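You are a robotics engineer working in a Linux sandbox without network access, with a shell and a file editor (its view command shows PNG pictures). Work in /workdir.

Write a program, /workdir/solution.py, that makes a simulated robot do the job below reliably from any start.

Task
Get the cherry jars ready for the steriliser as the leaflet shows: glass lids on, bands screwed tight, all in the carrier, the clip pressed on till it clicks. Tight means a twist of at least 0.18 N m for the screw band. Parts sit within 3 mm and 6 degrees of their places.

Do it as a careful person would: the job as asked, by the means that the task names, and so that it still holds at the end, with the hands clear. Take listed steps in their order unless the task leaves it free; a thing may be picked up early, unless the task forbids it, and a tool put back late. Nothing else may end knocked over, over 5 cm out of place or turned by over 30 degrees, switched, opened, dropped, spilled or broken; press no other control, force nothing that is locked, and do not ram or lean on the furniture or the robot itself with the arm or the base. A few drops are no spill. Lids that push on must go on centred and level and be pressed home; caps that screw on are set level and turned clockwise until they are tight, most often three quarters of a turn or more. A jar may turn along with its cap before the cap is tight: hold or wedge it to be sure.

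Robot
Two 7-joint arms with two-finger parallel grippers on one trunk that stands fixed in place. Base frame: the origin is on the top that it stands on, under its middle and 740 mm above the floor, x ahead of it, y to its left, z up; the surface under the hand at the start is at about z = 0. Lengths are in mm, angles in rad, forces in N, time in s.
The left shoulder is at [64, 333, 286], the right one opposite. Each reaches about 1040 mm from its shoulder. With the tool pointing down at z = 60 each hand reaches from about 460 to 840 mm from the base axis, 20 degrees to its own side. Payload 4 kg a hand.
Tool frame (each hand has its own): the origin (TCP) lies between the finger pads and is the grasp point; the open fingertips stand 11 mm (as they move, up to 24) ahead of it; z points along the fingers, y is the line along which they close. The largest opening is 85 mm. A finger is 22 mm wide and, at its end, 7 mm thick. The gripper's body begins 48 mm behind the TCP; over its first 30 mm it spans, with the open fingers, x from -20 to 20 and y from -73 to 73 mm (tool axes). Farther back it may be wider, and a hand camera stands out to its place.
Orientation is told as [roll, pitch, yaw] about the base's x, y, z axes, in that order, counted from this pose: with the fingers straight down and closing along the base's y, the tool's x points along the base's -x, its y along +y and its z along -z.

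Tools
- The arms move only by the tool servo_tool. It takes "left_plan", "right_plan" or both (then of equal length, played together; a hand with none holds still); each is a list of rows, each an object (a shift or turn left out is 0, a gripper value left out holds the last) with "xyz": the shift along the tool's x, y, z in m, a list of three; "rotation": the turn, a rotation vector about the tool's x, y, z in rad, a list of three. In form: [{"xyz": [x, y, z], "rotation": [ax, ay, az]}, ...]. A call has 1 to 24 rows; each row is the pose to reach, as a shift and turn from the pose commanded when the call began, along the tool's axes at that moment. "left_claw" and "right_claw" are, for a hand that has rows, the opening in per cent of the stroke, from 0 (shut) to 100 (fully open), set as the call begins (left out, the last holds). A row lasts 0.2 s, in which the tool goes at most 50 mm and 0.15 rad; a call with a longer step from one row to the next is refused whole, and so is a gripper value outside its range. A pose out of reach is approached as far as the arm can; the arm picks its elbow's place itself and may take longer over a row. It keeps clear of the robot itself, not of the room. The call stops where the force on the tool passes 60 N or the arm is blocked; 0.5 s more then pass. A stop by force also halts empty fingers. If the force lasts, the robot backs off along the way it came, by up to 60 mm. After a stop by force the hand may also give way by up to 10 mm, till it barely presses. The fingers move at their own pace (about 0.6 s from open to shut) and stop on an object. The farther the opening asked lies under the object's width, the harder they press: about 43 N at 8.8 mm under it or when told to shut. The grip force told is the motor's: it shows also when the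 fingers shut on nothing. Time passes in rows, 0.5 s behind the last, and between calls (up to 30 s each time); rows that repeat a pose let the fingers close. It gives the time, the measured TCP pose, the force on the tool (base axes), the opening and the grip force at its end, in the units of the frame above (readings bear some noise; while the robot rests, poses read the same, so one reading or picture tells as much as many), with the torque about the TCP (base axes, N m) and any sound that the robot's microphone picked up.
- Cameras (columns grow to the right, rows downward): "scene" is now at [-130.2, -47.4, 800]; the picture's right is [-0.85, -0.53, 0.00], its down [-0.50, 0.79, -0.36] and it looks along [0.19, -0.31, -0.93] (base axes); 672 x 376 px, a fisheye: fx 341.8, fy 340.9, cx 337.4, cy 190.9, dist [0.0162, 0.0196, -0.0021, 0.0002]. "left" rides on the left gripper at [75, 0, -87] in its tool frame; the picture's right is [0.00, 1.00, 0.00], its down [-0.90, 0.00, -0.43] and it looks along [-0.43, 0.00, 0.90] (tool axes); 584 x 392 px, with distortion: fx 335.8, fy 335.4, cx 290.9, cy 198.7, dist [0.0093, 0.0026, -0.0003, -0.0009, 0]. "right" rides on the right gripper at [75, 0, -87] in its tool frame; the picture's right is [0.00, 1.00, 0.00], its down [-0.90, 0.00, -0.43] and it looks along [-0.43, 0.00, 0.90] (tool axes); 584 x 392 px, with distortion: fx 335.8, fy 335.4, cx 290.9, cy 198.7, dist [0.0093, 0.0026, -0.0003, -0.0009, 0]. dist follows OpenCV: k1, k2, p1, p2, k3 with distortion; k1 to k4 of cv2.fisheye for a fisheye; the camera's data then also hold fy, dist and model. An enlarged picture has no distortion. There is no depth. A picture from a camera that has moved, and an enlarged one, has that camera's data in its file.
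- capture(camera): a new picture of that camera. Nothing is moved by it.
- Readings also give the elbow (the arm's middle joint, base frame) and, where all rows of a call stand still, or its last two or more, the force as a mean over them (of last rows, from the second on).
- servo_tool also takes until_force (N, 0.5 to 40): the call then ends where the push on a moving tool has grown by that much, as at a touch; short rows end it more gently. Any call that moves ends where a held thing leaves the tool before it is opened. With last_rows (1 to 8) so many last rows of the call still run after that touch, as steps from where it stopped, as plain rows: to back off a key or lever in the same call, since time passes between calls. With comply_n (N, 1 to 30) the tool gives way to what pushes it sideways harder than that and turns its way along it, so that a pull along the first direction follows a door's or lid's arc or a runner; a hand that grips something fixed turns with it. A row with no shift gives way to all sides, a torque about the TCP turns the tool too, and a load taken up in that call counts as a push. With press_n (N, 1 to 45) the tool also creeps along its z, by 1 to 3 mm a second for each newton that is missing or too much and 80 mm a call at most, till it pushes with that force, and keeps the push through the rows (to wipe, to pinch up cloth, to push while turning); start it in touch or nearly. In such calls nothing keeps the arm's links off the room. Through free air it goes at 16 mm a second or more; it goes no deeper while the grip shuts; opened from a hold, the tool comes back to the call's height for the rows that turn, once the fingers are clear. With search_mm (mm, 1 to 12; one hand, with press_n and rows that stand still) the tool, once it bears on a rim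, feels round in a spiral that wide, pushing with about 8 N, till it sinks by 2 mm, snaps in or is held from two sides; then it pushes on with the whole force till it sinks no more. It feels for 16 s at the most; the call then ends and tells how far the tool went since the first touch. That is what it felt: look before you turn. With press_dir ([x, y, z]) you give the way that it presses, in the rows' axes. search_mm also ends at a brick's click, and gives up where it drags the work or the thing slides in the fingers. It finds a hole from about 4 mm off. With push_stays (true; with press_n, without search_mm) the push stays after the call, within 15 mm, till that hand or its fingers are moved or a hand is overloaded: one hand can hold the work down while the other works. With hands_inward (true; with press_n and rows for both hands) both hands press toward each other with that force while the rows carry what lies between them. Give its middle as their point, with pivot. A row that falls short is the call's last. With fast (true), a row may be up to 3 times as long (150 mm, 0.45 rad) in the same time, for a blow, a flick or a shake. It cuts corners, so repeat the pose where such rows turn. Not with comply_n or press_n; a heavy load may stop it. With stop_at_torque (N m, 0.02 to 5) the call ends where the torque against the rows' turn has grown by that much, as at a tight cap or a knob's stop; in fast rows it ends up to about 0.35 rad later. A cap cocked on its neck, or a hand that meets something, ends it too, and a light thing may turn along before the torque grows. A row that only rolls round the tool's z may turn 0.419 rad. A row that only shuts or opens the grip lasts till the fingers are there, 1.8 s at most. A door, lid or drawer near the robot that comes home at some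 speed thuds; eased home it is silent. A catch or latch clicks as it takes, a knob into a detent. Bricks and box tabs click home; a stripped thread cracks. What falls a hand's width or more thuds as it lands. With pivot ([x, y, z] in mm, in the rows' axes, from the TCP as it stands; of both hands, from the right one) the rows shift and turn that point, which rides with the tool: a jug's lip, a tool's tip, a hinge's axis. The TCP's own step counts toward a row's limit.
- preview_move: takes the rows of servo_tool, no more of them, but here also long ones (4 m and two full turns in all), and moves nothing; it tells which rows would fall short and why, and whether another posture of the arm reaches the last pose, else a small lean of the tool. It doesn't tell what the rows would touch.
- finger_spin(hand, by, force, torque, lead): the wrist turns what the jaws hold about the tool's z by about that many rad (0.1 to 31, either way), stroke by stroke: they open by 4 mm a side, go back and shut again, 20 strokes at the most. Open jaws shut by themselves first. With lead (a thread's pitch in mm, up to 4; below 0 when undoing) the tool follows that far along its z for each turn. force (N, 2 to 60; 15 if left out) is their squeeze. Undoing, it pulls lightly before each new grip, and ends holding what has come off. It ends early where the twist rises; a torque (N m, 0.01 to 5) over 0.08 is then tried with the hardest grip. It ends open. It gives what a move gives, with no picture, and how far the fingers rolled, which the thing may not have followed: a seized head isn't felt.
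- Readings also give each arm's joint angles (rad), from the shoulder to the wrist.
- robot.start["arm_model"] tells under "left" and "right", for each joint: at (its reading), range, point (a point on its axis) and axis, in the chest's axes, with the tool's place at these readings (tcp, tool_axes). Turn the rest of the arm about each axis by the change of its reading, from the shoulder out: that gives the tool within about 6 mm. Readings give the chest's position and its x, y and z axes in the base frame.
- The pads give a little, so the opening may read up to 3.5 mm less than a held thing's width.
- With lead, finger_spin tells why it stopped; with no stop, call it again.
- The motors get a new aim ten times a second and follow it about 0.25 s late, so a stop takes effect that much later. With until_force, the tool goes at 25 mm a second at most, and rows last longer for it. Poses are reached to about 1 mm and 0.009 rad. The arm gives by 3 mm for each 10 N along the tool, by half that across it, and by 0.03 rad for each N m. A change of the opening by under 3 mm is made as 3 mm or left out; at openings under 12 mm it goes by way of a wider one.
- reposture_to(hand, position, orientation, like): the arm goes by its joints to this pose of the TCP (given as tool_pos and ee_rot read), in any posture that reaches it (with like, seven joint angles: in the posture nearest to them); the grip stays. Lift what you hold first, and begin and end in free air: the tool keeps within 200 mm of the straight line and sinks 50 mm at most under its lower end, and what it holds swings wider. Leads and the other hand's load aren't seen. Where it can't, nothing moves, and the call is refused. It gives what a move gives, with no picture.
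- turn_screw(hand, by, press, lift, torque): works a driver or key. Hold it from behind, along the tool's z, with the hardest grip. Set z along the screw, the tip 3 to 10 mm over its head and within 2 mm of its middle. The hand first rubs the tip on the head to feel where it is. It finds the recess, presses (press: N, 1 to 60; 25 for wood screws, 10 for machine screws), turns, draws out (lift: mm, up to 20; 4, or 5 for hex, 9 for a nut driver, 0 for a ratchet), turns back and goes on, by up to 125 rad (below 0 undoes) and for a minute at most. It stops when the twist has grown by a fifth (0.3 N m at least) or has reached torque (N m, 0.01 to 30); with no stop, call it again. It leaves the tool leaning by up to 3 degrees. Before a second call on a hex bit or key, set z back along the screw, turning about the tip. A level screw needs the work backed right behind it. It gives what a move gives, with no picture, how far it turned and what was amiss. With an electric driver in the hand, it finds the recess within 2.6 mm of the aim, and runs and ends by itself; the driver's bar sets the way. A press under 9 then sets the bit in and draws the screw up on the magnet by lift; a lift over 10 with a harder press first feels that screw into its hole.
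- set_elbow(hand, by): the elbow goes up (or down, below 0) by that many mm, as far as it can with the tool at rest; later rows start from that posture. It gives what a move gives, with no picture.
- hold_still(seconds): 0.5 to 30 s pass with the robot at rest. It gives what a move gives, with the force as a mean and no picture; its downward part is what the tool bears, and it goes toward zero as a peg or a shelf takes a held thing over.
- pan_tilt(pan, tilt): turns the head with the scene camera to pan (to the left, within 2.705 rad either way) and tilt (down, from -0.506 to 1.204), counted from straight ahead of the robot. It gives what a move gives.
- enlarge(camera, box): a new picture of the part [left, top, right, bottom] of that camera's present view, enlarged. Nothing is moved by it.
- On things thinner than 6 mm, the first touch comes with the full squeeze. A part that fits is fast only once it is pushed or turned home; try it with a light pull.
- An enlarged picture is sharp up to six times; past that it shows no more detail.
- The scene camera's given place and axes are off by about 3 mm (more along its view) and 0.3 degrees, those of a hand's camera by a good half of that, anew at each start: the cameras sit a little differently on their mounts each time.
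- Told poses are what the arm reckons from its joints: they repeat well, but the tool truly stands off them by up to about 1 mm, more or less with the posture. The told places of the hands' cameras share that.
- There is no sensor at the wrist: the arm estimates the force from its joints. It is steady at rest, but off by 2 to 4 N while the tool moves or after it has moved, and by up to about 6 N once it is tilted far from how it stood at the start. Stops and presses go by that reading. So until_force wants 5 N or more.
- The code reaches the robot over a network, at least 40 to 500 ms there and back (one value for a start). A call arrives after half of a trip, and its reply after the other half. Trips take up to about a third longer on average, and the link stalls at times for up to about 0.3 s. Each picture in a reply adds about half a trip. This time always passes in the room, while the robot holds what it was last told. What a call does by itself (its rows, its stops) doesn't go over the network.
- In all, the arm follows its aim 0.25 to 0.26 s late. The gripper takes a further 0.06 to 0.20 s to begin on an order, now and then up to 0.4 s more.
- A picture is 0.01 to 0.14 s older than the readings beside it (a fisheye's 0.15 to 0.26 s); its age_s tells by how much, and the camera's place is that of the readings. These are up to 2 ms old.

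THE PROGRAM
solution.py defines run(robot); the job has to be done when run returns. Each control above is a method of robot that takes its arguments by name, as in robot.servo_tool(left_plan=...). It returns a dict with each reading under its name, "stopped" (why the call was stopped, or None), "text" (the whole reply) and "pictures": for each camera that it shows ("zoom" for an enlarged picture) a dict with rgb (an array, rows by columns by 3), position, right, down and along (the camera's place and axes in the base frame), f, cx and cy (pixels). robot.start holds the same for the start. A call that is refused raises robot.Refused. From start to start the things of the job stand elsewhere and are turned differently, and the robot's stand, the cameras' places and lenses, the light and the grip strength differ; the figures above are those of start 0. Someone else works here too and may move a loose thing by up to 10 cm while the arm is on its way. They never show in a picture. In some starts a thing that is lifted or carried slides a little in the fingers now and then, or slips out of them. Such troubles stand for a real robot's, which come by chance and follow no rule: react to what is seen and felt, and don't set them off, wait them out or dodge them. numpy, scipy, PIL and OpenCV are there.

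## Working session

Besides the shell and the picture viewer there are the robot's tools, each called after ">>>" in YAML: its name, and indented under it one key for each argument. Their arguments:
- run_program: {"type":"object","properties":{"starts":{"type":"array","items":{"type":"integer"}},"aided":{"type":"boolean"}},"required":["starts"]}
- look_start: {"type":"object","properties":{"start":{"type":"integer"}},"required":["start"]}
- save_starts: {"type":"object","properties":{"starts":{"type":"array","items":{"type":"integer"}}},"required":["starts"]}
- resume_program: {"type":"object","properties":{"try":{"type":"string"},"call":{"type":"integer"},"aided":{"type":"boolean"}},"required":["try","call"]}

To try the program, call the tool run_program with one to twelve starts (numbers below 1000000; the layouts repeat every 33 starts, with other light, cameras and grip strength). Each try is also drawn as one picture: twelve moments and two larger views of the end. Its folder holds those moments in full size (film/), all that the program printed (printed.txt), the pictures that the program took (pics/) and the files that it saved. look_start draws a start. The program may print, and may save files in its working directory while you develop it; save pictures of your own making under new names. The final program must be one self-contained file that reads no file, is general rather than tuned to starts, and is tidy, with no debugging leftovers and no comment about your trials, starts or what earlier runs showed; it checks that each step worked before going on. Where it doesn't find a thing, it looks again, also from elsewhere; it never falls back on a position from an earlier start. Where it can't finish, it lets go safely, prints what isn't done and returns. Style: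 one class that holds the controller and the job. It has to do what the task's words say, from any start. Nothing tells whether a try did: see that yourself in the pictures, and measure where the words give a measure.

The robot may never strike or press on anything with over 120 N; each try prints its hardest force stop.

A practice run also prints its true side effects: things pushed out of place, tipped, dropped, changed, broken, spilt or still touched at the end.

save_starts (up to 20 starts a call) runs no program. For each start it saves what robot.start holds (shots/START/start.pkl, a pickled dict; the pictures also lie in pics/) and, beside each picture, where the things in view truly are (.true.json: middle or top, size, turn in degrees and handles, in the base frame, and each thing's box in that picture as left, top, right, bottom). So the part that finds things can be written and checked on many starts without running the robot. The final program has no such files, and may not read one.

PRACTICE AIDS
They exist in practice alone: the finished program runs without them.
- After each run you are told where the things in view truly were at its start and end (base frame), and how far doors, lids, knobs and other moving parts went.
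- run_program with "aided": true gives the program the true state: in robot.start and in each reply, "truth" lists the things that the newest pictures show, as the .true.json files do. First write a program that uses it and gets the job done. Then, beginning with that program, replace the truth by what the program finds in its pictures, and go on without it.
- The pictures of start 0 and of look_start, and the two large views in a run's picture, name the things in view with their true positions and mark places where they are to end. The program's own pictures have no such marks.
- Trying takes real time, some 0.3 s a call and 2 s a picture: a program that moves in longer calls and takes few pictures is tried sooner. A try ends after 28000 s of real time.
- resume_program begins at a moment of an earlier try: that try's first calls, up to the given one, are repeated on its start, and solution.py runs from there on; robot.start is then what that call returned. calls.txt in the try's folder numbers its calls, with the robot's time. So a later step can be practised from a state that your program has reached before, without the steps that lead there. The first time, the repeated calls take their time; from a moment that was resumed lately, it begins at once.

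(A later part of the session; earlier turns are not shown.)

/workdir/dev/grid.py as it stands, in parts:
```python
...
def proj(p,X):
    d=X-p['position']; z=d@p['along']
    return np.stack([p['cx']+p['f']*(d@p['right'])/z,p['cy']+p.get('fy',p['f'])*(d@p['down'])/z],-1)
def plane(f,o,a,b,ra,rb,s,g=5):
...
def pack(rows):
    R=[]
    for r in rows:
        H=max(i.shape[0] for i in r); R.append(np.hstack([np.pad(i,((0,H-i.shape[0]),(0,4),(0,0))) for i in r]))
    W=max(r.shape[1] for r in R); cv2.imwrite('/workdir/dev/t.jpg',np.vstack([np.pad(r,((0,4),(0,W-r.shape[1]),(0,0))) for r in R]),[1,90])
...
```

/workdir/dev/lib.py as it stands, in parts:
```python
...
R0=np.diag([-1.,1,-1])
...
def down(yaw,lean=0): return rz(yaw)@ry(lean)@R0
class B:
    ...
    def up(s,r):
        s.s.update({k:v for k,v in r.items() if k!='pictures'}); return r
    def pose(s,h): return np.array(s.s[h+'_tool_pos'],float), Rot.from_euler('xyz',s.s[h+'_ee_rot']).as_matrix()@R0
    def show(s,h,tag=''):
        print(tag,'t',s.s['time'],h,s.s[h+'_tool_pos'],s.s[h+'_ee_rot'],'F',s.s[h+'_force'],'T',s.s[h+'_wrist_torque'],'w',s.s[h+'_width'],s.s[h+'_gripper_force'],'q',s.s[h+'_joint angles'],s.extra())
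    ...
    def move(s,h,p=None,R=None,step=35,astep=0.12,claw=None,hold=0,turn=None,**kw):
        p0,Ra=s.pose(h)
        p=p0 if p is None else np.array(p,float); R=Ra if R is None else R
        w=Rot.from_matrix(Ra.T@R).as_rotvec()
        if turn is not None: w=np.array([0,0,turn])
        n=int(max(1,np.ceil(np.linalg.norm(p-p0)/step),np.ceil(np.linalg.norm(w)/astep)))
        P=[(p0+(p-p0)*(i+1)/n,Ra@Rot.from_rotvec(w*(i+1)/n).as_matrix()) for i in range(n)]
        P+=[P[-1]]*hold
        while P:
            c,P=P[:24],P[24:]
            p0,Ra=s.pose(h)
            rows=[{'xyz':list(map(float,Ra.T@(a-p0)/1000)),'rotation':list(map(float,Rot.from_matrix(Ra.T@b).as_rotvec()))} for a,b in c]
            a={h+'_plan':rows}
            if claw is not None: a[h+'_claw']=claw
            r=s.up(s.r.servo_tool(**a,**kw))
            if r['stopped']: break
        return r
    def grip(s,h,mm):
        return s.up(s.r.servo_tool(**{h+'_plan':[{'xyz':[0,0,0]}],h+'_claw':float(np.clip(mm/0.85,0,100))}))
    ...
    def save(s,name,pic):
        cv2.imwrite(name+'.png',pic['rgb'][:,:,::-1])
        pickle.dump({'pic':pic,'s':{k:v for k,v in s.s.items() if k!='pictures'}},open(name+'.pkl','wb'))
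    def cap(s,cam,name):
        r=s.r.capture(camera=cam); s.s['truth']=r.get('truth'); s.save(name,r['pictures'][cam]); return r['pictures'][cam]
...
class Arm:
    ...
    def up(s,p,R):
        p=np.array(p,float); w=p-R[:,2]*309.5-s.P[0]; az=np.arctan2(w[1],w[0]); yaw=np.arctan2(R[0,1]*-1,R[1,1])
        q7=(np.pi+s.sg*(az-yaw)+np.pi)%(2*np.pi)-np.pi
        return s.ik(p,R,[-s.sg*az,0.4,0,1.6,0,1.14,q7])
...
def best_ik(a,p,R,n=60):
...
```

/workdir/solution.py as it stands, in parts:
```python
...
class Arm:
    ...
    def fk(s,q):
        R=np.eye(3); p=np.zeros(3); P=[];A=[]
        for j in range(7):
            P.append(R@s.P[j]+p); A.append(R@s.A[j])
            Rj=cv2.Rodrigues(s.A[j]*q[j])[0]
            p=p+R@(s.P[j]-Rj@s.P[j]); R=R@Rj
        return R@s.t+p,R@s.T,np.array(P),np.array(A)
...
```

View /workdir/runs/014_start16/film.png

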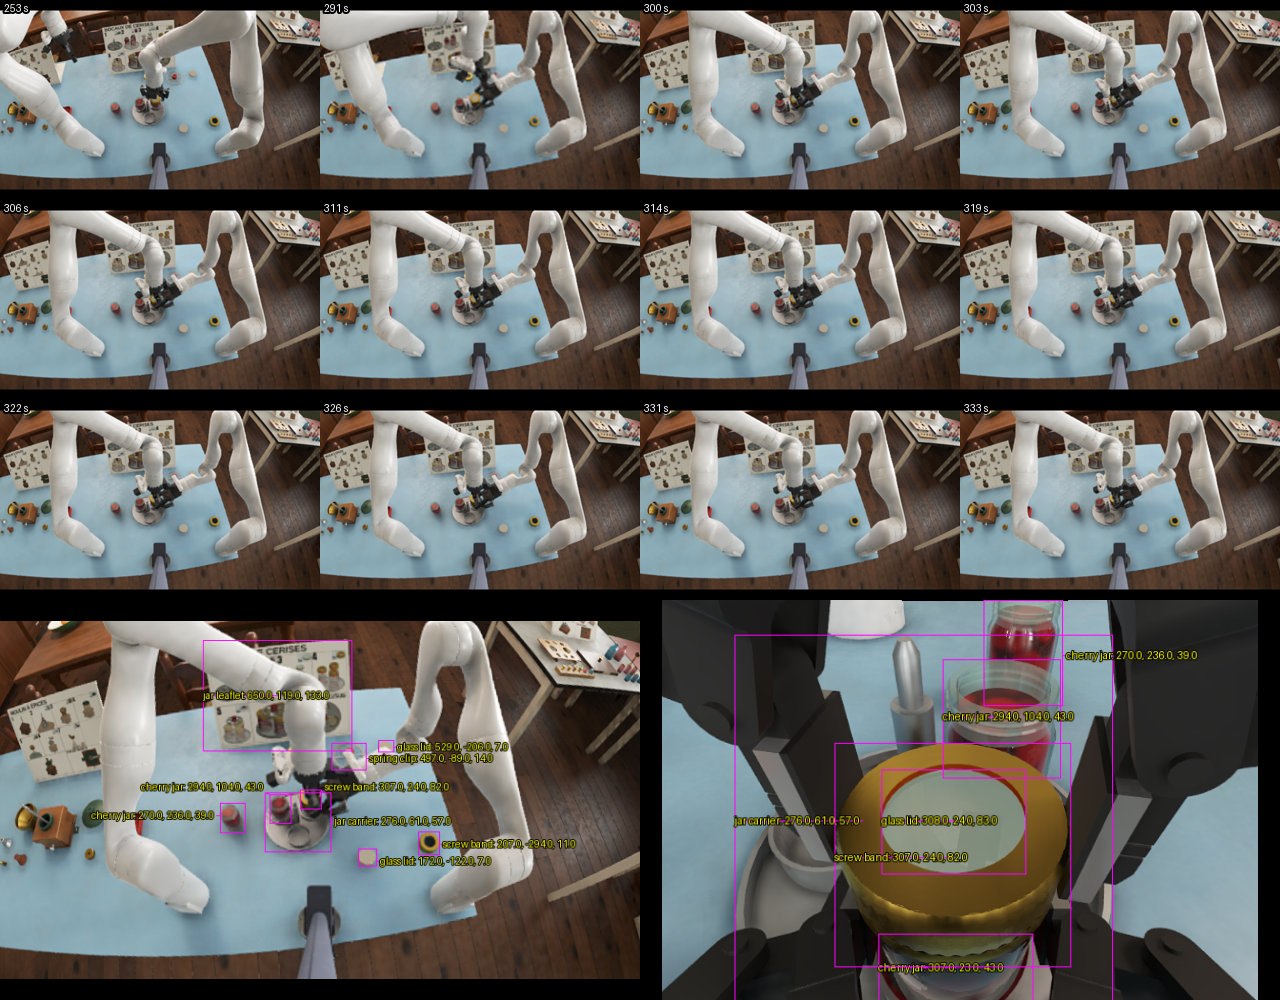

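```bash
cd /workdir && cat dev/mk.sh dev/grid.py; bash dev/mk.sh <<'E'
def proj(pic,P):
    d=np.array(P,float)-pic['position']; c=np.array([d@pic['right'],d@pic['down'],d@pic['along']])
    u,_=cv2.fisheye.projectPoints(c.reshape(1,1,3),np.zeros(3),np.zeros(3),np.array([[pic['f'],0,pic['cx']],[0,pic['fy'],pic['cy']],[0,0,1]]),np.array(pic['dist'],float))
    return u[0,0]
def run(robot):
    b=B(robot)
    for h,g in(('left',1),('right',-1)):
        p,R=b.pose(h); b.move(h,[p[0],p[1],400])
        az=g*1.12; P=np.array([60+380*np.cos(az),330*g+380*np.sin(az),400]); b.rep(h,P,down(az+np.pi,0.44)); b.show(h)
    b.up(robot.pan_tilt(pan=0,tilt=1.2)); pic=b.cap('scene','s0')
    h='right'
    c=np.array([250,0,250.]); v=c-np.array(pic['position']); v/=np.linalg.norm(v)
    z=np.array([0,1.,0]); z-=v*(z@v); z/=np.linalg.norm(z)
    for name,x in(('side',np.cross(v,z)),('side2',-np.cross(v,z)),('front',-v),('back',v)):
        R=np.c_[x,np.cross(z,x),z]; P=c+z*80
        try:
            b.rep(h,P,R,best_ik(b.arm[h],P,R))
        except Exception as e: print(name,e); continue
        for w in ([85,63,52,0] if name=='back' else [85]):
            b.grip(h,w); u=proj(pic,c); k=70
            r=robot.enlarge(camera='scene',box=[int(u[0]-k),int(u[1]-k),int(u[0]+k),int(u[1]+k)]); b.save(f'{name}{w}',r['pictures']['zoom'])
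        if name=='side':
            u=proj(pic,c-z*150); k=150
            r=robot.enlarge(camera='scene',box=[int(u[0]-k),int(max(0,u[1]-k)),int(u[0]+k),int(min(376,u[1]+k))]); b.save(f'arm',r['pictures']['zoom'])
    b.grip(h,85)
    # probe self collision margins
    def probe(tag,p1,R1,n=24):
        p0,Ra=b.pose(h); w=Rot.from_matrix(Ra.T@R1).as_rotvec()
        rows=[{'xyz':list(map(float,Ra.T@(np.array(p1)-p0)*(i+1)/n/1000)),'rotation':list(map(float,w*(i+1)/n))} for i in range(n)]
        t=robot.preview_move(**{h+'_plan':rows})['text']; print(tag,p0,p1,t[:420].replace('\n',' | '))
    for yaw in (0,np.pi/2,np.pi):
        b.rep(h,[250,0,360],down(yaw+0.4)); b.move(h,[210,0,250],down(yaw)); probe(f'mast250 yaw{yaw:.1f}',[-30,0,250],down(yaw))
        b.move(h,[170,-80,130],down(yaw)); b.move(h,[170,0,130]); probe(f'mast130 yaw{yaw:.1f}',[-70,0,130],down(yaw))
        b.move(h,[200,90,250],down(yaw)); probe(f'base250 yaw{yaw:.1f}',[80,298,250],down(yaw)); b.move(h,[250,0,360])
E
```

```text
#!/bin/bash
cat /workdir/dev/lib.py - > /workdir/solution.py
import sys; sys.path.insert(0,'/workdir/dev')
from lib import *
def proj(p,X):
    d=X-p['position']; z=d@p['along']
    return np.stack([p['cx']+p['f']*(d@p['right'])/z,p['cy']+p.get('fy',p['f'])*(d@p['down'])/z],-1)
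def plane(f,o,a,b,ra,rb,s,g=5):
    p=pickle.load(open(f,'rb'))['pic']
    U,V=np.meshgrid(np.arange(ra[0],ra[1],1/s),np.arange(rb[1],rb[0],-1/s))
    uv=proj(p,np.array(o)+U[...,None]*a+V[...,None]*b).astype('f4')
    im=cv2.remap(p['rgb'][:,:,::-1],uv[...,0],uv[...,1],cv2.INTER_CUBIC); ov=im.copy()
    for u in range(int(np.ceil(ra[0]/g))*g,ra[1],g):
        x=int((u-ra[0])*s); cv2.line(ov,(x,0),(x,9999),(255,255,255),1); 
        if u%(2*g)==0: cv2.putText(im,str(u),(x-6,12),0,0.4,(0,0,0),2);cv2.putText(im,str(u),(x-6,12),0,0.4,(0,255,255),1)
    for v in range(int(np.ceil(rb[0]/g))*g,rb[1],g):
        y=int((rb[1]-v)*s); cv2.line(ov,(0,y),(9999,y),(255,255,255),1); cv2.putText(im,str(v),(0,y+4),0,0.4,(0,0,0),2); cv2.putText(im,str(v),(0,y+4),0,0.4,(0,255,255),1)
    return cv2.addWeighted(im,0.75,ov,0.25,0)
def side(f,c,w,zr,s,g=5):
    p=pickle.load(open(f,'rb'))['pic']; d=np.r_[c-p['position'][:2],0]; d/=np.linalg.norm(d)
    print(f,p['position'],np.linalg.norm(c-p['position'][:2]))
    return plane(f,np.r_[c,0],np.array([d[1],-d[0],0]),np.array([0,0,1.]),(-w,w),zr,s,g)
def pack(rows):
    R=[]
    for r in rows:
        H=max(i.shape[0] for i in r); R.append(np.hstack([np.pad(i,((0,H-i.shape[0]),(0,4),(0,0))) for i in r]))
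    W=max(r.shape[1] for r in R); cv2.imwrite('/workdir/dev/t.jpg',np.vstack([np.pad(r,((0,4),(0,W-r.shape[1]),(0,0))) for r in R]),[1,90])
if __name__=='__main__':
    a='runs/007_start16/';b='runs/008_start16/'
    pack([[side(a+'lid_side.pkl',np.array([529,-206]),30,(-10,30),9),side(a+'clip_side.pkl',np.array([497,-89]),60,(-15,40),5),side(b+'band_side.pkl',np.array([316,-160]),35,(-15,35),7)],
      [side(b+'jar_side.pkl',np.array([443,331]),35,(-15,90),6),side(b+'post_side.pkl',np.array([276,61]),15,(80,120),15),plane(b+'car_top.pkl',[276,61,24],np.array([1.,0,0]),np.array([0,1.,0]),(-95,95),(-95,95),4,10)]])
```

>>> run_program:
  starts: [3]
  aided: true

```text
start 3: the program ran to its end; ended at 75 s after 34 calls; force stops 0; side effects: none; picture: runs/016_start3/film.png
truly, at the start (base frame, mm): jar carrier middle [352.0, 43.0, 57.0], turned -102.0 degrees; cherry jar middle [223.0, 223.0, 39.0], turned 12.0 degrees; glass lid middle [218.0, -115.0, 7.0], turned 26.0 degrees; cherry jar middle [241.0, 363.0, 39.0], turned -112.0 degrees; glass lid middle [370.0, -296.0, 7.0], turned 26.0 degrees; cherry jar middle [421.0, 238.0, 39.0], turned 104.0 degrees; glass lid middle [259.0, -303.0, 7.0], turned 57.0 degrees; screw band middle [330.0, 234.0, 11.0], turned 40.0 degrees; screw band middle [78.0, -164.0, 11.0], turned 106.0 degrees; screw band middle [497.0, -299.0, 11.0], turned -99.0 degrees; spring clip middle [457.0, -150.0, 14.0], turned -108.0 degrees; jar leaflet middle [624.0, 98.0, 133.0], turned -81.0 degrees
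truly, at the end (base frame, mm): jar carrier middle [352.0, 43.0, 57.0], turned -102.0 degrees; cherry jar middle [223.0, 223.0, 39.0], turned 12.0 degrees; glass lid middle [218.0, -115.0, 7.0], turned 26.0 degrees; cherry jar middle [241.0, 363.0, 39.0], turned -112.0 degrees; glass lid middle [370.0, -296.0, 7.0], turned 26.0 degrees; cherry jar middle [421.0, 238.0, 39.0], turned 104.0 degrees; glass lid middle [259.0, -303.0, 7.0], turned 57.0 degrees; screw band middle [330.0, 234.0, 11.0], turned 40.0 degrees; screw band middle [78.0, -164.0, 11.0], turned 106.0 degrees; screw band middle [497.0, -299.0, 11.0], turned -99.0 degrees; spring clip middle [457.0, -150.0, 14.0], turned -108.0 degrees; knurled nut middle [100.0, 639.0, 6.0], turned -79.0 degrees; scrap dish middle [194.0, 525.0, 11.0], turned -79.0 degrees; grinder leaflet middle [478.0, 865.0, 133.0], turned -79.0 degrees
ld meet the robot's body; short by 12.0 mm and 0.0 rad; no clear posture reaches the last pose from here; it does with the tool turned by [-0.367, 0.367, 0.0] rad about the base axes)
mast130 yaw0.0 [169.9   0.8 130.2] [-70, 0, 130] right hand would fall short: row 10, 11, 12, 13, 14, 15, 16, 17, 18, 19, 20, 21, 22, 23, 24 (row 10: the arm would meet the robot's body; short by 12.0 mm and 0.0 rad; no clear posture reaches the last pose from here; it does with the tool turned by [-0.524, 0.0, 0.0] rad about the base axes)
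base250 yaw0.0 [200.7  88.2 251.6] [80, 298, 250] right hand would fall short: row 15, 16, 17, 18, 19, 20, 21, 22, 23, 24 (row 15: the arm would meet the other arm; short by 5.0 mm and 0.0 rad; no clear posture reaches the last pose from here)
  want [ 1.045  0.162  0.     1.509 -0.     1.47  -2.216]
mast250 yaw1.6 [209.6  -0.7 249.7] [-30, 0, 250] right hand would fall short: row 17, 18, 19, 20, 21, 22, 23, 24 (row 17: the arm would meet the robot's body; short by 6.0 mm and 0.0 rad; no clear posture reaches the last pose from here)
mast130 yaw1.6 [170.    0.7 130.2] [-70, 0, 130] right hand would fall short: row 10, 11, 12, 13, 14, 15, 16, 17, 18, 19, 20, 21, 22, 23, 24 (row 10: the arm would meet the robot's body; short by 6.0 mm and 0.0 rad; no clear posture reaches the last pose from here)
base250 yaw1.6 [199.8  90.6 250.3] [80, 298, 250] right hand would fall short: row 18, 19, 20, 21, 22, 23, 24 (row 18: the arm would meet the other arm; short by 7.0 mm and 0.0 rad; no clear posture reaches the last pose from here)
  want [ 1.045  0.162  0.     1.509 -0.     1.47  -0.645]
mast250 yaw3.1 [209.6   0.5 250.3] [-30, 0, 250] right hand would fall short: row 20, 21, 22, 23, 24 (row 20: the arm would meet the robot's body; short by 4.0 mm and 0.0 rad; no clear posture reaches the last pose from here; it does with the tool turned by [-0.367, 0.367, 0.0] rad about the base axes)
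mast130 yaw3.1 [170.3   1.  129.5] [-70, 0, 130] right hand would fall short: row 13, 14, 15, 16, 17, 18, 19, 20, 21, 22, 23, 24 (row 13: the arm would meet the robot's body; short by 4.0 mm and 0.0 rad; no clear posture reaches the last pose from here; it does with the tool turned by [0.524, 0.0, 0.0] rad about the base axes)
base250 yaw3.1 [201.2  88.5 251.6] [80, 298, 250] right hand would fall short: row 15, 16, 17, 18, 19, 20, 21, 22, 23, 24 (row 15: the arm would meet the other arm; short by 4.0 mm and 0.0 rad; no clear posture reaches the last pose from here)
```

```bash
cd /workdir && cut -c1-260 runs/016_start3/printed.txt; cat > dev/hs.py <<'E'
import sys; sys.path.insert(0,'/workdir/dev')
from grid import *
d='runs/016_start3/'
def v(n,ax,rb=(-200,40),ra=(-110,110),s=3):
    k=pickle.load(open(d+n+'.pkl','rb'))['s']; p=np.array(k['right_tool_pos']); R=Rot.from_euler('xyz',k['right_ee_rot']).as_matrix()@R0
    return plane(d+n+'.pkl',p,R[:,ax],R[:,2],ra,rb,s,10)
import os
pack([[v(n,0) for n in('side85','side285') if os.path.exists(d+n+'.pkl')]+[v('arm',0,(-420,40),(-130,130),1.6)],[v(n,1,(-160,40),(-90,90),2.4) for n in('back85','back63','back52','back0') if os.path.exists(d+n+'.pkl')]])
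E
python dev/hs.py
```

```text
  want [-1.125 -0.156  0.     1.795 -0.002  1.063  0.006]
 t 8.5 left [225.6, 672.5, 400.2] [0.002, 0.438, -2.025] F [0.9, -1.1, 0.6] T [0.15, 0.0, 0.29] w 85.0 0.1 q [-1.096, -0.155, 0.028, 1.794, 0.0, 1.065, 0.009] []
  want [-1.125 -0.156  0.     1.795 -0.003  1.063  0.006]
 t 17.8 right [225.4, -671.6, 400.0] [-0.004, 0.44, 2.021] F [-0.2, 0.7, -0.1] T [-0.05, 0.14, -0.04] w 85.0 0.0 q [-1.127, -0.157, 0.003, 1.796, -0.009, 1.063, 0.014] []
side 'NoneType' object is not subscriptable
side2 'NoneType' object is not subscriptable
front 'NoneType' object is not subscriptable
back 'NoneType' object is not subscriptable
  want [ 1.045  0.162  0.     1.509 -0.     1.47   2.497]
mast250 yaw0.0 [208.5  -1.1 250.4] [-30, 0, 250] right hand would fall short: row 17, 18, 19, 20, 21, 22, 23, 24 (row 17: the arm would meet the robot's body; short by 12.0 mm and 0.0 rad; no clear posture reaches the last pose from here; it does with the tool
mast130 yaw0.0 [169.9   0.8 130.2] [-70, 0, 130] right hand would fall short: row 10, 11, 12, 13, 14, 15, 16, 17, 18, 19, 20, 21, 22, 23, 24 (row 10: the arm would meet the robot's body; short by 12.0 mm and 0.0 rad; no clear posture reaches the last pose from
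base250 yaw0.0 [200.7  88.2 251.6] [80, 298, 250] right hand would fall short: row 15, 16, 17, 18, 19, 20, 21, 22, 23, 24 (row 15: the arm would meet the other arm; short by 5.0 mm and 0.0 rad; no clear posture reaches the last pose from here)
  want [ 1.045  0.162  0.     1.509 -0.     1.47  -2.216]
mast250 yaw1.6 [209.6  -0.7 249.7] [-30, 0, 250] right hand would fall short: row 17, 18, 19, 20, 21, 22, 23, 24 (row 17: the arm would meet the robot's body; short by 6.0 mm and 0.0 rad; no clear posture reaches the last pose from here)
mast130 yaw1.6 [170.    0.7 130.2] [-70, 0, 130] right hand would fall short: row 10, 11, 12, 13, 14, 15, 16, 17, 18, 19, 20, 21, 22, 23, 24 (row 10: the arm would meet the robot's body; short by 6.0 mm and 0.0 rad; no clear posture reaches the last pose from 
base250 yaw1.6 [199.8  90.6 250.3] [80, 298, 250] right hand would fall short: row 18, 19, 20, 21, 22, 23, 24 (row 18: the arm would meet the other arm; short by 7.0 mm and 0.0 rad; no clear posture reaches the last pose from here)
  want [ 1.045  0.162  0.     1.509 -0.     1.47  -0.645]
mast250 yaw3.1 [209.6   0.5 250.3] [-30, 0, 250] right hand would fall short: row 20, 21, 22, 23, 24 (row 20: the arm would meet the robot's body; short by 4.0 mm and 0.0 rad; no clear posture reaches the last pose from here; it does with the tool turned by [-
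mast130 yaw3.1 [170.3   1.  129.5] [-70, 0, 130] right hand would fall short: row 13, 14, 15, 16, 17, 18, 19, 20, 21, 22, 23, 24 (row 13: the arm would meet the robot's body; short by 4.0 mm and 0.0 rad; no clear posture reaches the last pose from here; it doe
base250 yaw3.1 [201.2  88.5 251.6] [80, 298, 250] right hand would fall short: row 15, 16, 17, 18, 19, 20, 21, 22, 23, 24 (row 15: the arm would meet the other arm; short by 4.0 mm and 0.0 rad; no clear posture reaches the last pose from here)Traceback (most recent call last):
  File "/workdir/dev/hs.py", line 8, in <module>
    pack([[v(n,0) for n in('side85','side285') if os.path.exists(d+n+'.pkl')]+[v('arm',0,(-420,40),(-130,130),1.6)],[v(n,1,(-160,40),(-90,90),2.4) for n in('back85','back63','back52','back0') if os.path.exists(d+n+'.pkl')]])
                                                                               ~^^^^^^^^^^^^^^^^^^^^^^^^^^^^^^^^^^
  File "/workdir/dev/hs.py", line 5, in v
    k=pickle.load(open(d+n+'.pkl','rb'))['s']; p=np.array(k['right_tool_pos']); R=Rot.from_euler('xyz',k['right_ee_rot']).as_matrix()@R0
                  ~~~~^^^^^^^^^^^^^^^^^
FileNotFoundError: [Errno 2] No such file or directory: 'runs/016_start3/arm.pkl'
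```

View /workdir/dev/t.jpg

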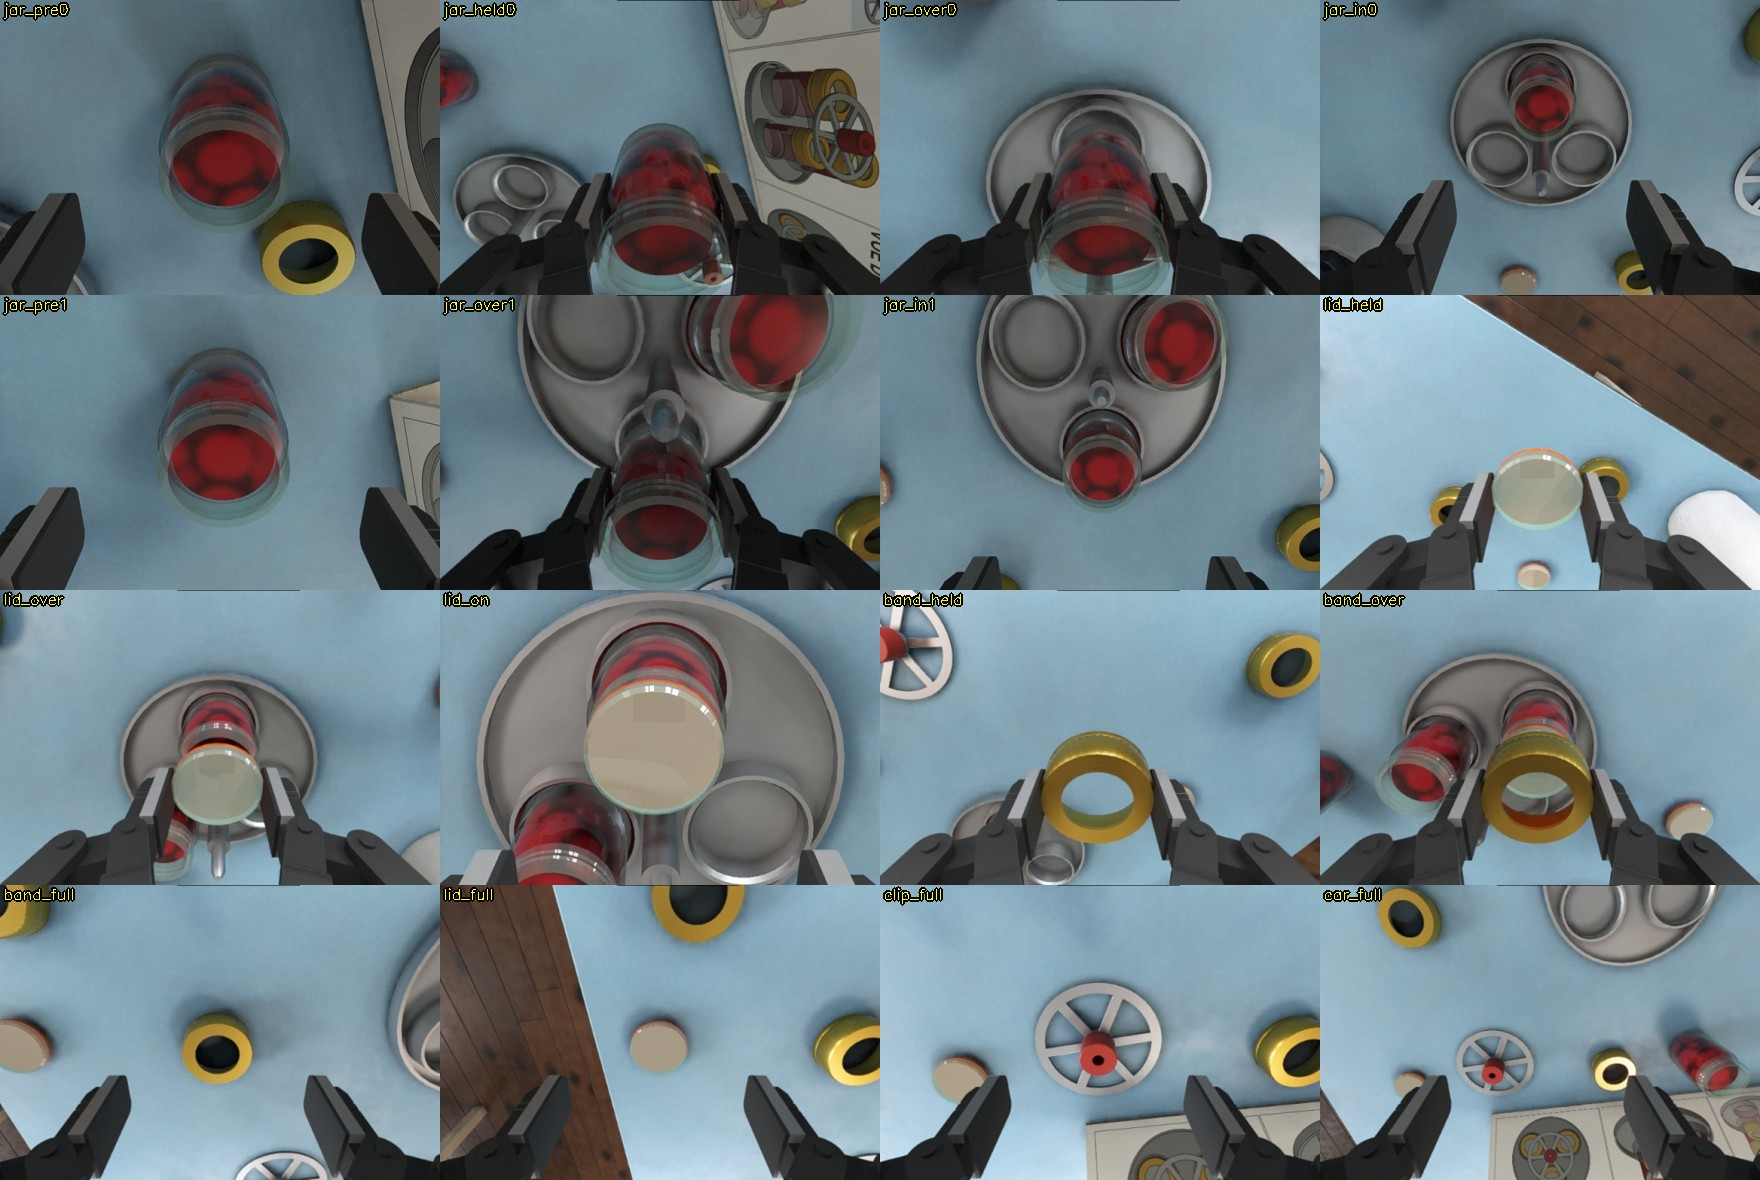

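```bash
cd /workdir && sed -i 's/c=np.array(\[250,0,250.\])/c=np.array([330,130,330.])/' solution.py && python - <<'E'
s=open('/workdir/solution.py').read()
s=s[:s.index("    # probe self collision")]
open('/workdir/solution.py','w').write(s)
E
```

```text
(no output)
```

>>> run_program:
  starts: [3]
  aided: true

```text
start 3: the program ran to its end; ended at 23 s after 11 calls; force stops 0; side effects: none; picture: runs/017_start3/film.png
truly, at the start (base frame, mm): jar carrier middle [352.0, 43.0, 57.0], turned -102.0 degrees; cherry jar middle [223.0, 223.0, 39.0], turned 12.0 degrees; glass lid middle [218.0, -115.0, 7.0], turned 26.0 degrees; cherry jar middle [241.0, 363.0, 39.0], turned -112.0 degrees; glass lid middle [370.0, -296.0, 7.0], turned 26.0 degrees; cherry jar middle [421.0, 238.0, 39.0], turned 104.0 degrees; glass lid middle [259.0, -303.0, 7.0], turned 57.0 degrees; screw band middle [330.0, 234.0, 11.0], turned 40.0 degrees; screw band middle [78.0, -164.0, 11.0], turned 106.0 degrees; screw band middle [497.0, -299.0, 11.0], turned -99.0 degrees; spring clip middle [457.0, -150.0, 14.0], turned -108.0 degrees; jar leaflet middle [624.0, 98.0, 133.0], turned -81.0 degrees
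truly, at the end (base frame, mm): jar carrier middle [352.0, 43.0, 57.0], turned -102.0 degrees; cherry jar middle [223.0, 223.0, 39.0], turned 12.0 degrees; glass lid middle [218.0, -115.0, 7.0], turned 26.0 degrees; cherry jar middle [241.0, 363.0, 39.0], turned -112.0 degrees; glass lid middle [370.0, -296.0, 7.0], turned 26.0 degrees; cherry jar middle [421.0, 238.0, 39.0], turned 104.0 degrees; glass lid middle [259.0, -303.0, 7.0], turned 57.0 degrees; screw band middle [330.0, 234.0, 11.0], turned 40.0 degrees; screw band middle [78.0, -164.0, 11.0], turned 106.0 degrees; screw band middle [497.0, -299.0, 11.0], turned -99.0 degrees; spring clip middle [457.0, -150.0, 14.0], turned -108.0 degrees; knurled nut middle [100.0, 639.0, 6.0], turned -79.0 degrees; scrap dish middle [194.0, 525.0, 11.0], turned -79.0 degrees; grinder leaflet middle [478.0, 865.0, 133.0], turned -79.0 degrees
  want [-1.125 -0.156  0.     1.795 -0.002  1.063  0.006]
 t 8.5 left [225.7, 672.1, 400.6] [0.0, 0.44, -2.023] F [0.8, -1.1, 0.5] T [0.16, 0.03, 0.26] w 85.0 0.1 q [-1.077, -0.157, 0.04, 1.794, 0.009, 1.065, -0.005] []
  want [-1.125 -0.156  0.     1.795 -0.003  1.063  0.006]
 t 17.8 right [225.9, -672.2, 400.2] [-0.004, 0.442, 2.021] F [-0.5, 0.2, -1.7] T [0.0, 0.02, 0.02] w 85.0 0.0 q [-1.108, -0.157, 0.017, 1.796, -0.003, 1.061, 0.007] []
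side it found no way there; nothing moved
side2 it found no way there; nothing moved
front it found no way there; nothing moved
back it found no way there; nothing moved
```

```bash
cd /workdir; cut -c1-200 runs/017_start3/printed.txt; sed -i 's/016_start3/017_start3/' dev/hs.py; python dev/hs.py
```

```text
  want [-1.125 -0.156  0.     1.795 -0.002  1.063  0.006]
 t 8.5 left [225.7, 672.1, 400.6] [0.0, 0.44, -2.023] F [0.8, -1.1, 0.5] T [0.16, 0.03, 0.26] w 85.0 0.1 q [-1.077, -0.157, 0.04, 1.794, 0.009, 1.065, -0.005] []
  want [-1.125 -0.156  0.     1.795 -0.003  1.063  0.006]
 t 17.8 right [225.9, -672.2, 400.2] [-0.004, 0.442, 2.021] F [-0.5, 0.2, -1.7] T [0.0, 0.02, 0.02] w 85.0 0.0 q [-1.108, -0.157, 0.017, 1.796, -0.003, 1.061, 0.007] []
side it found no way there; nothing moved
side2 it found no way there; nothing moved
front it found no way there; nothing moved
back it found no way there; nothing movedTraceback (most recent call last):
  File "/workdir/dev/hs.py", line 8, in <module>
    pack([[v(n,0) for n in('side85','side285') if os.path.exists(d+n+'.pkl')]+[v('arm',0,(-420,40),(-130,130),1.6)],[v(n,1,(-160,40),(-90,90),2.4) for n in('back85','back63','back52','back0') if os.path.exists(d+n+'.pkl')]])
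                                                                               ~^^^^^^^^^^^^^^^^^^^^^^^^^^^^^^^^^^
  File "/workdir/dev/hs.py", line 5, in v
    k=pickle.load(open(d+n+'.pkl','rb'))['s']; p=np.array(k['right_tool_pos']); R=Rot.from_euler('xyz',k['right_ee_rot']).as_matrix()@R0
                  ~~~~^^^^^^^^^^^^^^^^^
FileNotFoundError: [Errno 2] No such file or directory: 'runs/017_start3/arm.pkl'
```

View /workdir/dev/t.jpg

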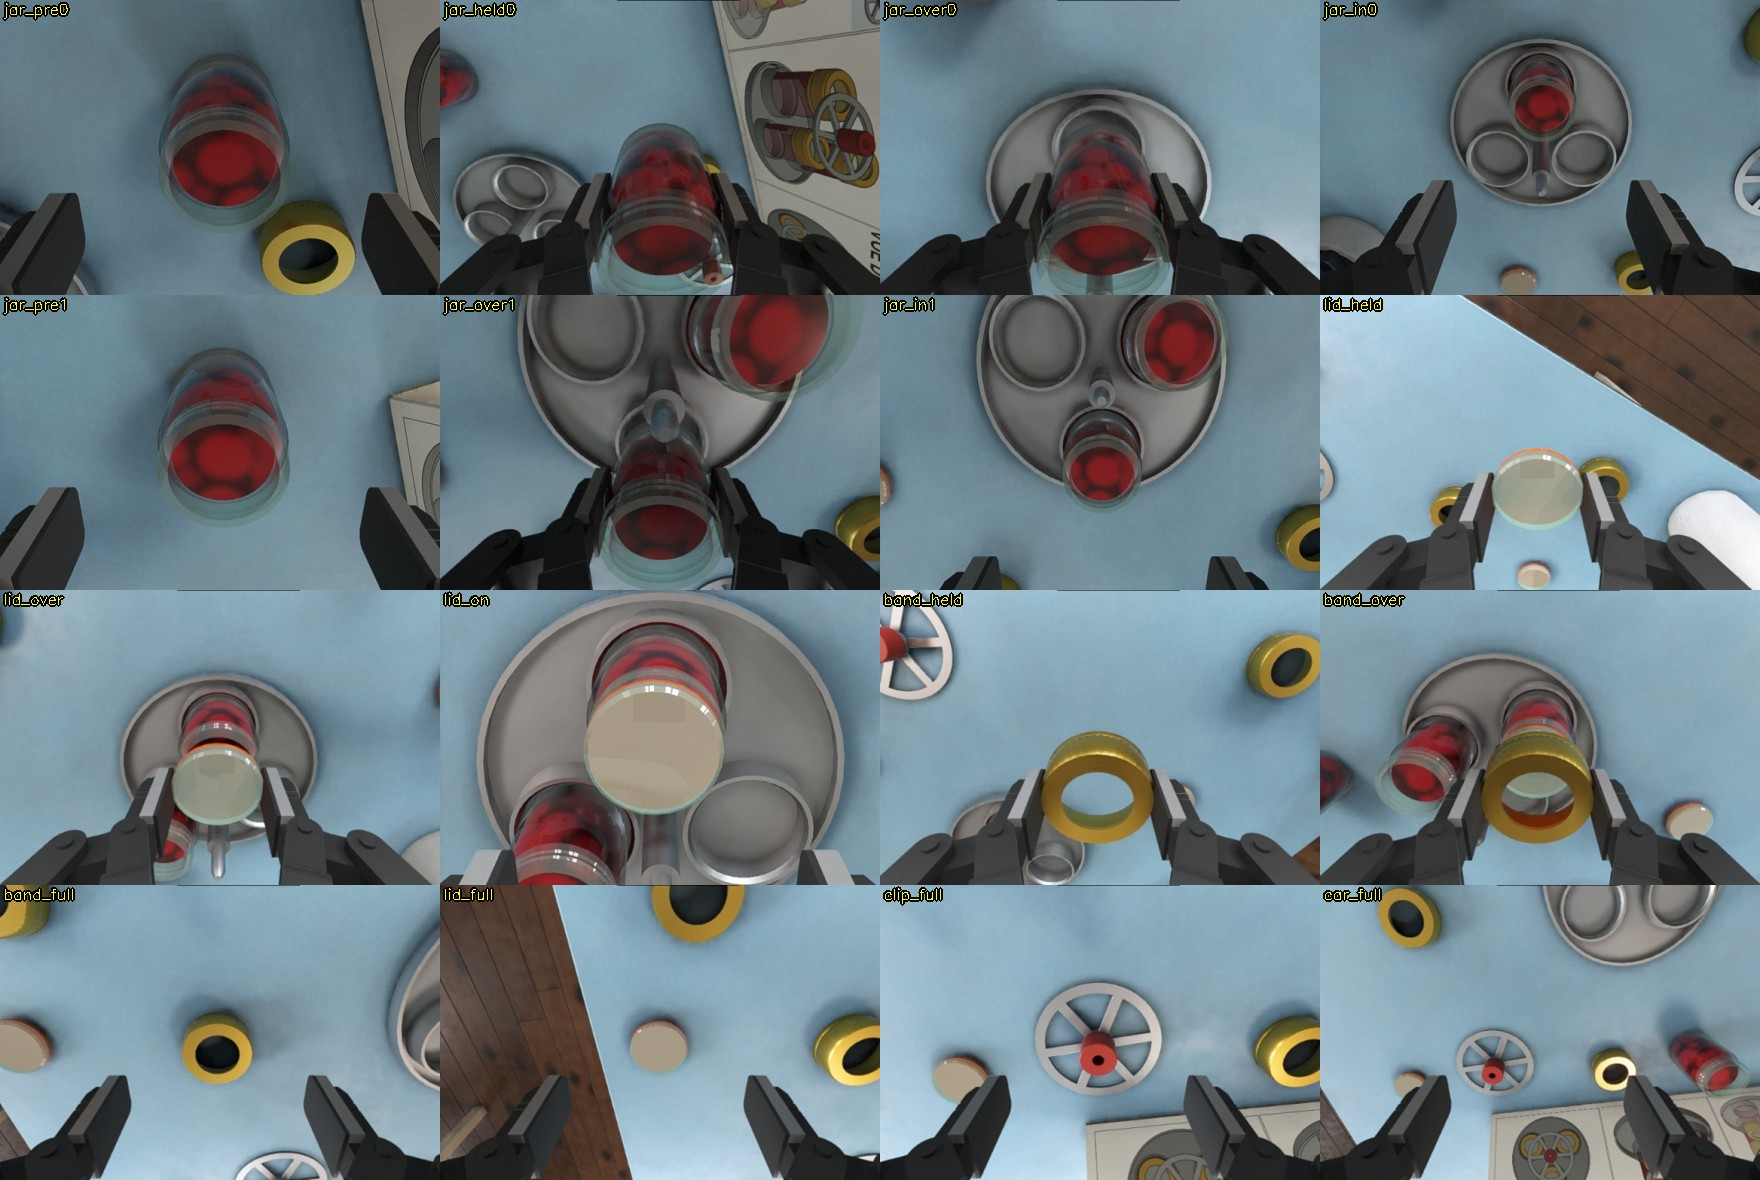

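```bash
cd /workdir && python - <<'E'
s=open('/workdir/solution.py').read()
s=s.replace("b.rep(h,P,R,best_ik(b.arm[h],P,R))","""q1=best_ik(b.arm[h],P,R); q0=np.array(b.s[h+'_joint angles'])
            for t in (0.25,.5,.75,1):
                q=q0+(q1-q0)*t; a,T,_,_=b.arm[h].fk(q); b.rep(h,a,T,q); print(b.s['time'],b.s[h+'_joint angles'],b.s[h+'_tool_pos'])""")
s=s.replace("c=np.array([330,130,330.])","c=np.array([300,80,420.])").replace("    h='right'\n","    h='right'; b.rep(h,[300,-100,450],down(0.5+np.pi))\n")
open('/workdir/solution.py','w').write(s)
E
```

```text
(no output)
```

>>> run_program:
  starts: [3]

```text
start 3: the program crashed; ended at 48 s after 17 calls; force stops 0; side effects: none; picture: runs/018_start3/film.png
truly, at the start (base frame, mm): jar carrier middle [352.0, 43.0, 57.0], turned -102.0 degrees; cherry jar middle [223.0, 223.0, 39.0], turned 12.0 degrees; glass lid middle [218.0, -115.0, 7.0], turned 26.0 degrees; cherry jar middle [241.0, 363.0, 39.0], turned -112.0 degrees; glass lid middle [370.0, -296.0, 7.0], turned 26.0 degrees; cherry jar middle [421.0, 238.0, 39.0], turned 104.0 degrees; glass lid middle [259.0, -303.0, 7.0], turned 57.0 degrees; screw band middle [330.0, 234.0, 11.0], turned 40.0 degrees; screw band middle [78.0, -164.0, 11.0], turned 106.0 degrees; screw band middle [497.0, -299.0, 11.0], turned -99.0 degrees; spring clip middle [457.0, -150.0, 14.0], turned -108.0 degrees; jar leaflet middle [624.0, 98.0, 133.0], turned -81.0 degrees
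truly, at the end (base frame, mm): jar carrier middle [352.0, 43.0, 57.0], turned -102.0 degrees; cherry jar middle [223.0, 223.0, 39.0], turned 12.0 degrees; glass lid middle [218.0, -115.0, 7.0], turned 26.0 degrees; cherry jar middle [241.0, 363.0, 39.0], turned -112.0 degrees; glass lid middle [370.0, -296.0, 7.0], turned 26.0 degrees; cherry jar middle [421.0, 238.0, 39.0], turned 104.0 degrees; glass lid middle [259.0, -303.0, 7.0], turned 57.0 degrees; screw band middle [330.0, 234.0, 11.0], turned 40.0 degrees; screw band middle [78.0, -164.0, 11.0], turned 106.0 degrees; screw band middle [497.0, -299.0, 11.0], turned -99.0 degrees; spring clip middle [457.0, -150.0, 14.0], turned -108.0 degrees; knurled nut middle [100.0, 639.0, 6.0], turned -79.0 degrees; scrap dish middle [194.0, 525.0, 11.0], turned -79.0 degrees; grinder leaflet middle [478.0, 865.0, 133.0], turned -79.0 degrees
  want [-1.125 -0.156  0.     1.795 -0.002  1.063  0.006]
 t 8.5 left [225.7, 672.1, 400.6] [0.0, 0.44, -2.023] F [0.8, -1.1, 0.5] T [0.16, 0.03, 0.26] w 85.0 0.1 q [-1.077, -0.157, 0.04, 1.794, 0.009, 1.065, -0.005] []
  want [-1.125 -0.156  0.     1.795 -0.003  1.063  0.006]
 t 17.8 right [225.8, -671.6, 399.7] [0.002, 0.437, 2.023] F [-0.2, 0.2, -1.9] T [0.03, 0.05, 0.04] w 85.0 0.0 q [-1.094, -0.155, 0.023, 1.794, 0.007, 1.066, -0.003] []
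  want [ 0.76   0.054  0.     1.346 -0.     1.742 -0.26 ]
  want [ 0.724  0.142  0.007  1.565  0.272  0.944 -0.499]
28.6 [0.726, 0.141, 0.009, 1.567, 0.274, 0.939, -0.503] [494.3, -38.9, 395.9]
  want [ 0.704  0.231  0.031  1.785  0.541  0.145 -0.738]
31.7 [0.745, 0.232, 0.08, 1.785, 0.475, 0.14, -0.674] [573.6, 53.2, 393.4]
  want [ 0.684  0.319  0.054  2.004  0.811 -0.653 -0.976]
34.8 [0.637, 0.319, -0.005, 2.004, 0.794, -0.639, -0.948] [485.7, 154.4, 394.9]
side it found no way there; nothing moved
  want [ 0.631  0.341 -0.     2.059  0.081 -0.122 -1.011]
38.4 [0.628, 0.342, -0.002, 2.058, 0.122, -0.122, -1.051] [532.3, 20.8, 248.8]
  want [ 0.625  0.364  0.004  2.114 -0.632  0.395 -1.074]
41.2 [0.616, 0.365, -0.012, 2.114, -0.609, 0.389, -1.1] [379.0, -13.3, 146.8]
  want [ 0.619  0.386  0.009  2.169 -1.346  0.912 -1.137]
44.1 [0.599, 0.387, -0.021, 2.164, -1.337, 0.901, -1.141] [244.1, 91.7, 225.4]
  want [ 0.613  0.409  0.013  2.224 -2.059  1.429 -1.2  ]
47.0 [0.599, 0.41, -0.007, 2.224, -2.059, 1.422, -1.196] [291.8, 159.1, 427.4]
Traceback (most recent call last):
  File "solution.py", line 122, in run
    r=robot.enlarge(camera='scene',box=[int(u[0]-k),int(u[1]-k),int(u[0]+k),int(u[1]+k)]); b.save(f'{name}{w}',r['pictures']['zoom'])
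Refused: -30 is not a number from 0 to 376
```

```bash
cd /workdir; cut -c1-200 runs/018_start3/printed.txt; sed -i 's/017_start3/018_start3/' dev/hs.py; python dev/hs.py
```

```text
  want [-1.125 -0.156  0.     1.795 -0.002  1.063  0.006]
 t 8.5 left [225.7, 672.1, 400.6] [0.0, 0.44, -2.023] F [0.8, -1.1, 0.5] T [0.16, 0.03, 0.26] w 85.0 0.1 q [-1.077, -0.157, 0.04, 1.794, 0.009, 1.065, -0.005] []
  want [-1.125 -0.156  0.     1.795 -0.003  1.063  0.006]
 t 17.8 right [225.8, -671.6, 399.7] [0.002, 0.437, 2.023] F [-0.2, 0.2, -1.9] T [0.03, 0.05, 0.04] w 85.0 0.0 q [-1.094, -0.155, 0.023, 1.794, 0.007, 1.066, -0.003] []
  want [ 0.76   0.054  0.     1.346 -0.     1.742 -0.26 ]
  want [ 0.724  0.142  0.007  1.565  0.272  0.944 -0.499]
28.6 [0.726, 0.141, 0.009, 1.567, 0.274, 0.939, -0.503] [494.3, -38.9, 395.9]
  want [ 0.704  0.231  0.031  1.785  0.541  0.145 -0.738]
31.7 [0.745, 0.232, 0.08, 1.785, 0.475, 0.14, -0.674] [573.6, 53.2, 393.4]
  want [ 0.684  0.319  0.054  2.004  0.811 -0.653 -0.976]
34.8 [0.637, 0.319, -0.005, 2.004, 0.794, -0.639, -0.948] [485.7, 154.4, 394.9]
side it found no way there; nothing moved
  want [ 0.631  0.341 -0.     2.059  0.081 -0.122 -1.011]
38.4 [0.628, 0.342, -0.002, 2.058, 0.122, -0.122, -1.051] [532.3, 20.8, 248.8]
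  want [ 0.625  0.364  0.004  2.114 -0.632  0.395 -1.074]
41.2 [0.616, 0.365, -0.012, 2.114, -0.609, 0.389, -1.1] [379.0, -13.3, 146.8]
  want [ 0.619  0.386  0.009  2.169 -1.346  0.912 -1.137]
44.1 [0.599, 0.387, -0.021, 2.164, -1.337, 0.901, -1.141] [244.1, 91.7, 225.4]
  want [ 0.613  0.409  0.013  2.224 -2.059  1.429 -1.2  ]
47.0 [0.599, 0.41, -0.007, 2.224, -2.059, 1.422, -1.196] [291.8, 159.1, 427.4]
Traceback (most recent call last):
  File "solution.py", line 122, in run
    r=robot.enlarge(camera='scene',box=[int(u[0]-k),int(u[1]-k),int(u[0]+k),int(u[1]+k)]); b.save(f'{name}{w}',r['pictures']['zoom'])
Refused: -30 is not a number from 0 to 376Traceback (most recent call last):
  File "/workdir/dev/hs.py", line 8, in <module>
    pack([[v(n,0) for n in('side85','side285') if os.path.exists(d+n+'.pkl')]+[v('arm',0,(-420,40),(-130,130),1.6)],[v(n,1,(-160,40),(-90,90),2.4) for n in('back85','back63','back52','back0') if os.path.exists(d+n+'.pkl')]])
                                                                               ~^^^^^^^^^^^^^^^^^^^^^^^^^^^^^^^^^^
  File "/workdir/dev/hs.py", line 5, in v
    k=pickle.load(open(d+n+'.pkl','rb'))['s']; p=np.array(k['right_tool_pos']); R=Rot.from_euler('xyz',k['right_ee_rot']).as_matrix()@R0
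                  ~~~~^^^^^^^^^^^^^^^^^
FileNotFoundError: [Errno 2] No such file or directory: 'runs/018_start3/arm.pkl'
```

```bash
cd /workdir && bash dev/mk.sh <<'E'
def run(robot):
    b=B(robot); h='right'
    p,R=b.pose(h); b.move(h,[p[0],p[1],400])
    p,R=b.pose('left'); b.move('left',[p[0],p[1],400]); b.rep('left',[300,400,400],down(np.pi))
    b.up(robot.pan_tilt(pan=-0.5,tilt=0.5)); pic=b.cap('scene','s0')
    v=np.array(pic['along']); c=np.array(pic['position'])+v*560; z=np.array(pic['down']); P=c+z*90
    for name,x in(('side',np.cross(v,z)),('back',v),('side2',-np.cross(v,z))):
        R=np.c_[x,np.cross(z,x),z]
        try: b.rep(h,P,R,best_ik(b.arm[h],P,R)) if name=='side' else b.move(h,P,R)
        except Exception as e: print(name,e); continue
        b.show(h)
        for w in ([85,63,52,0] if name=='back' else [85]):
            b.grip(h,w); k=85
            r=robot.enlarge(camera='scene',box=[337-k,191-k,337+k,191+k]); b.save(f'{name}{w}',r['pictures']['zoom'])
        if name=='side':
            r=robot.enlarge(camera='scene',box=[187,0,487,300]); b.save(f'arm',r['pictures']['zoom'])
        b.grip(h,85)
E
```

```text
(no output)
```

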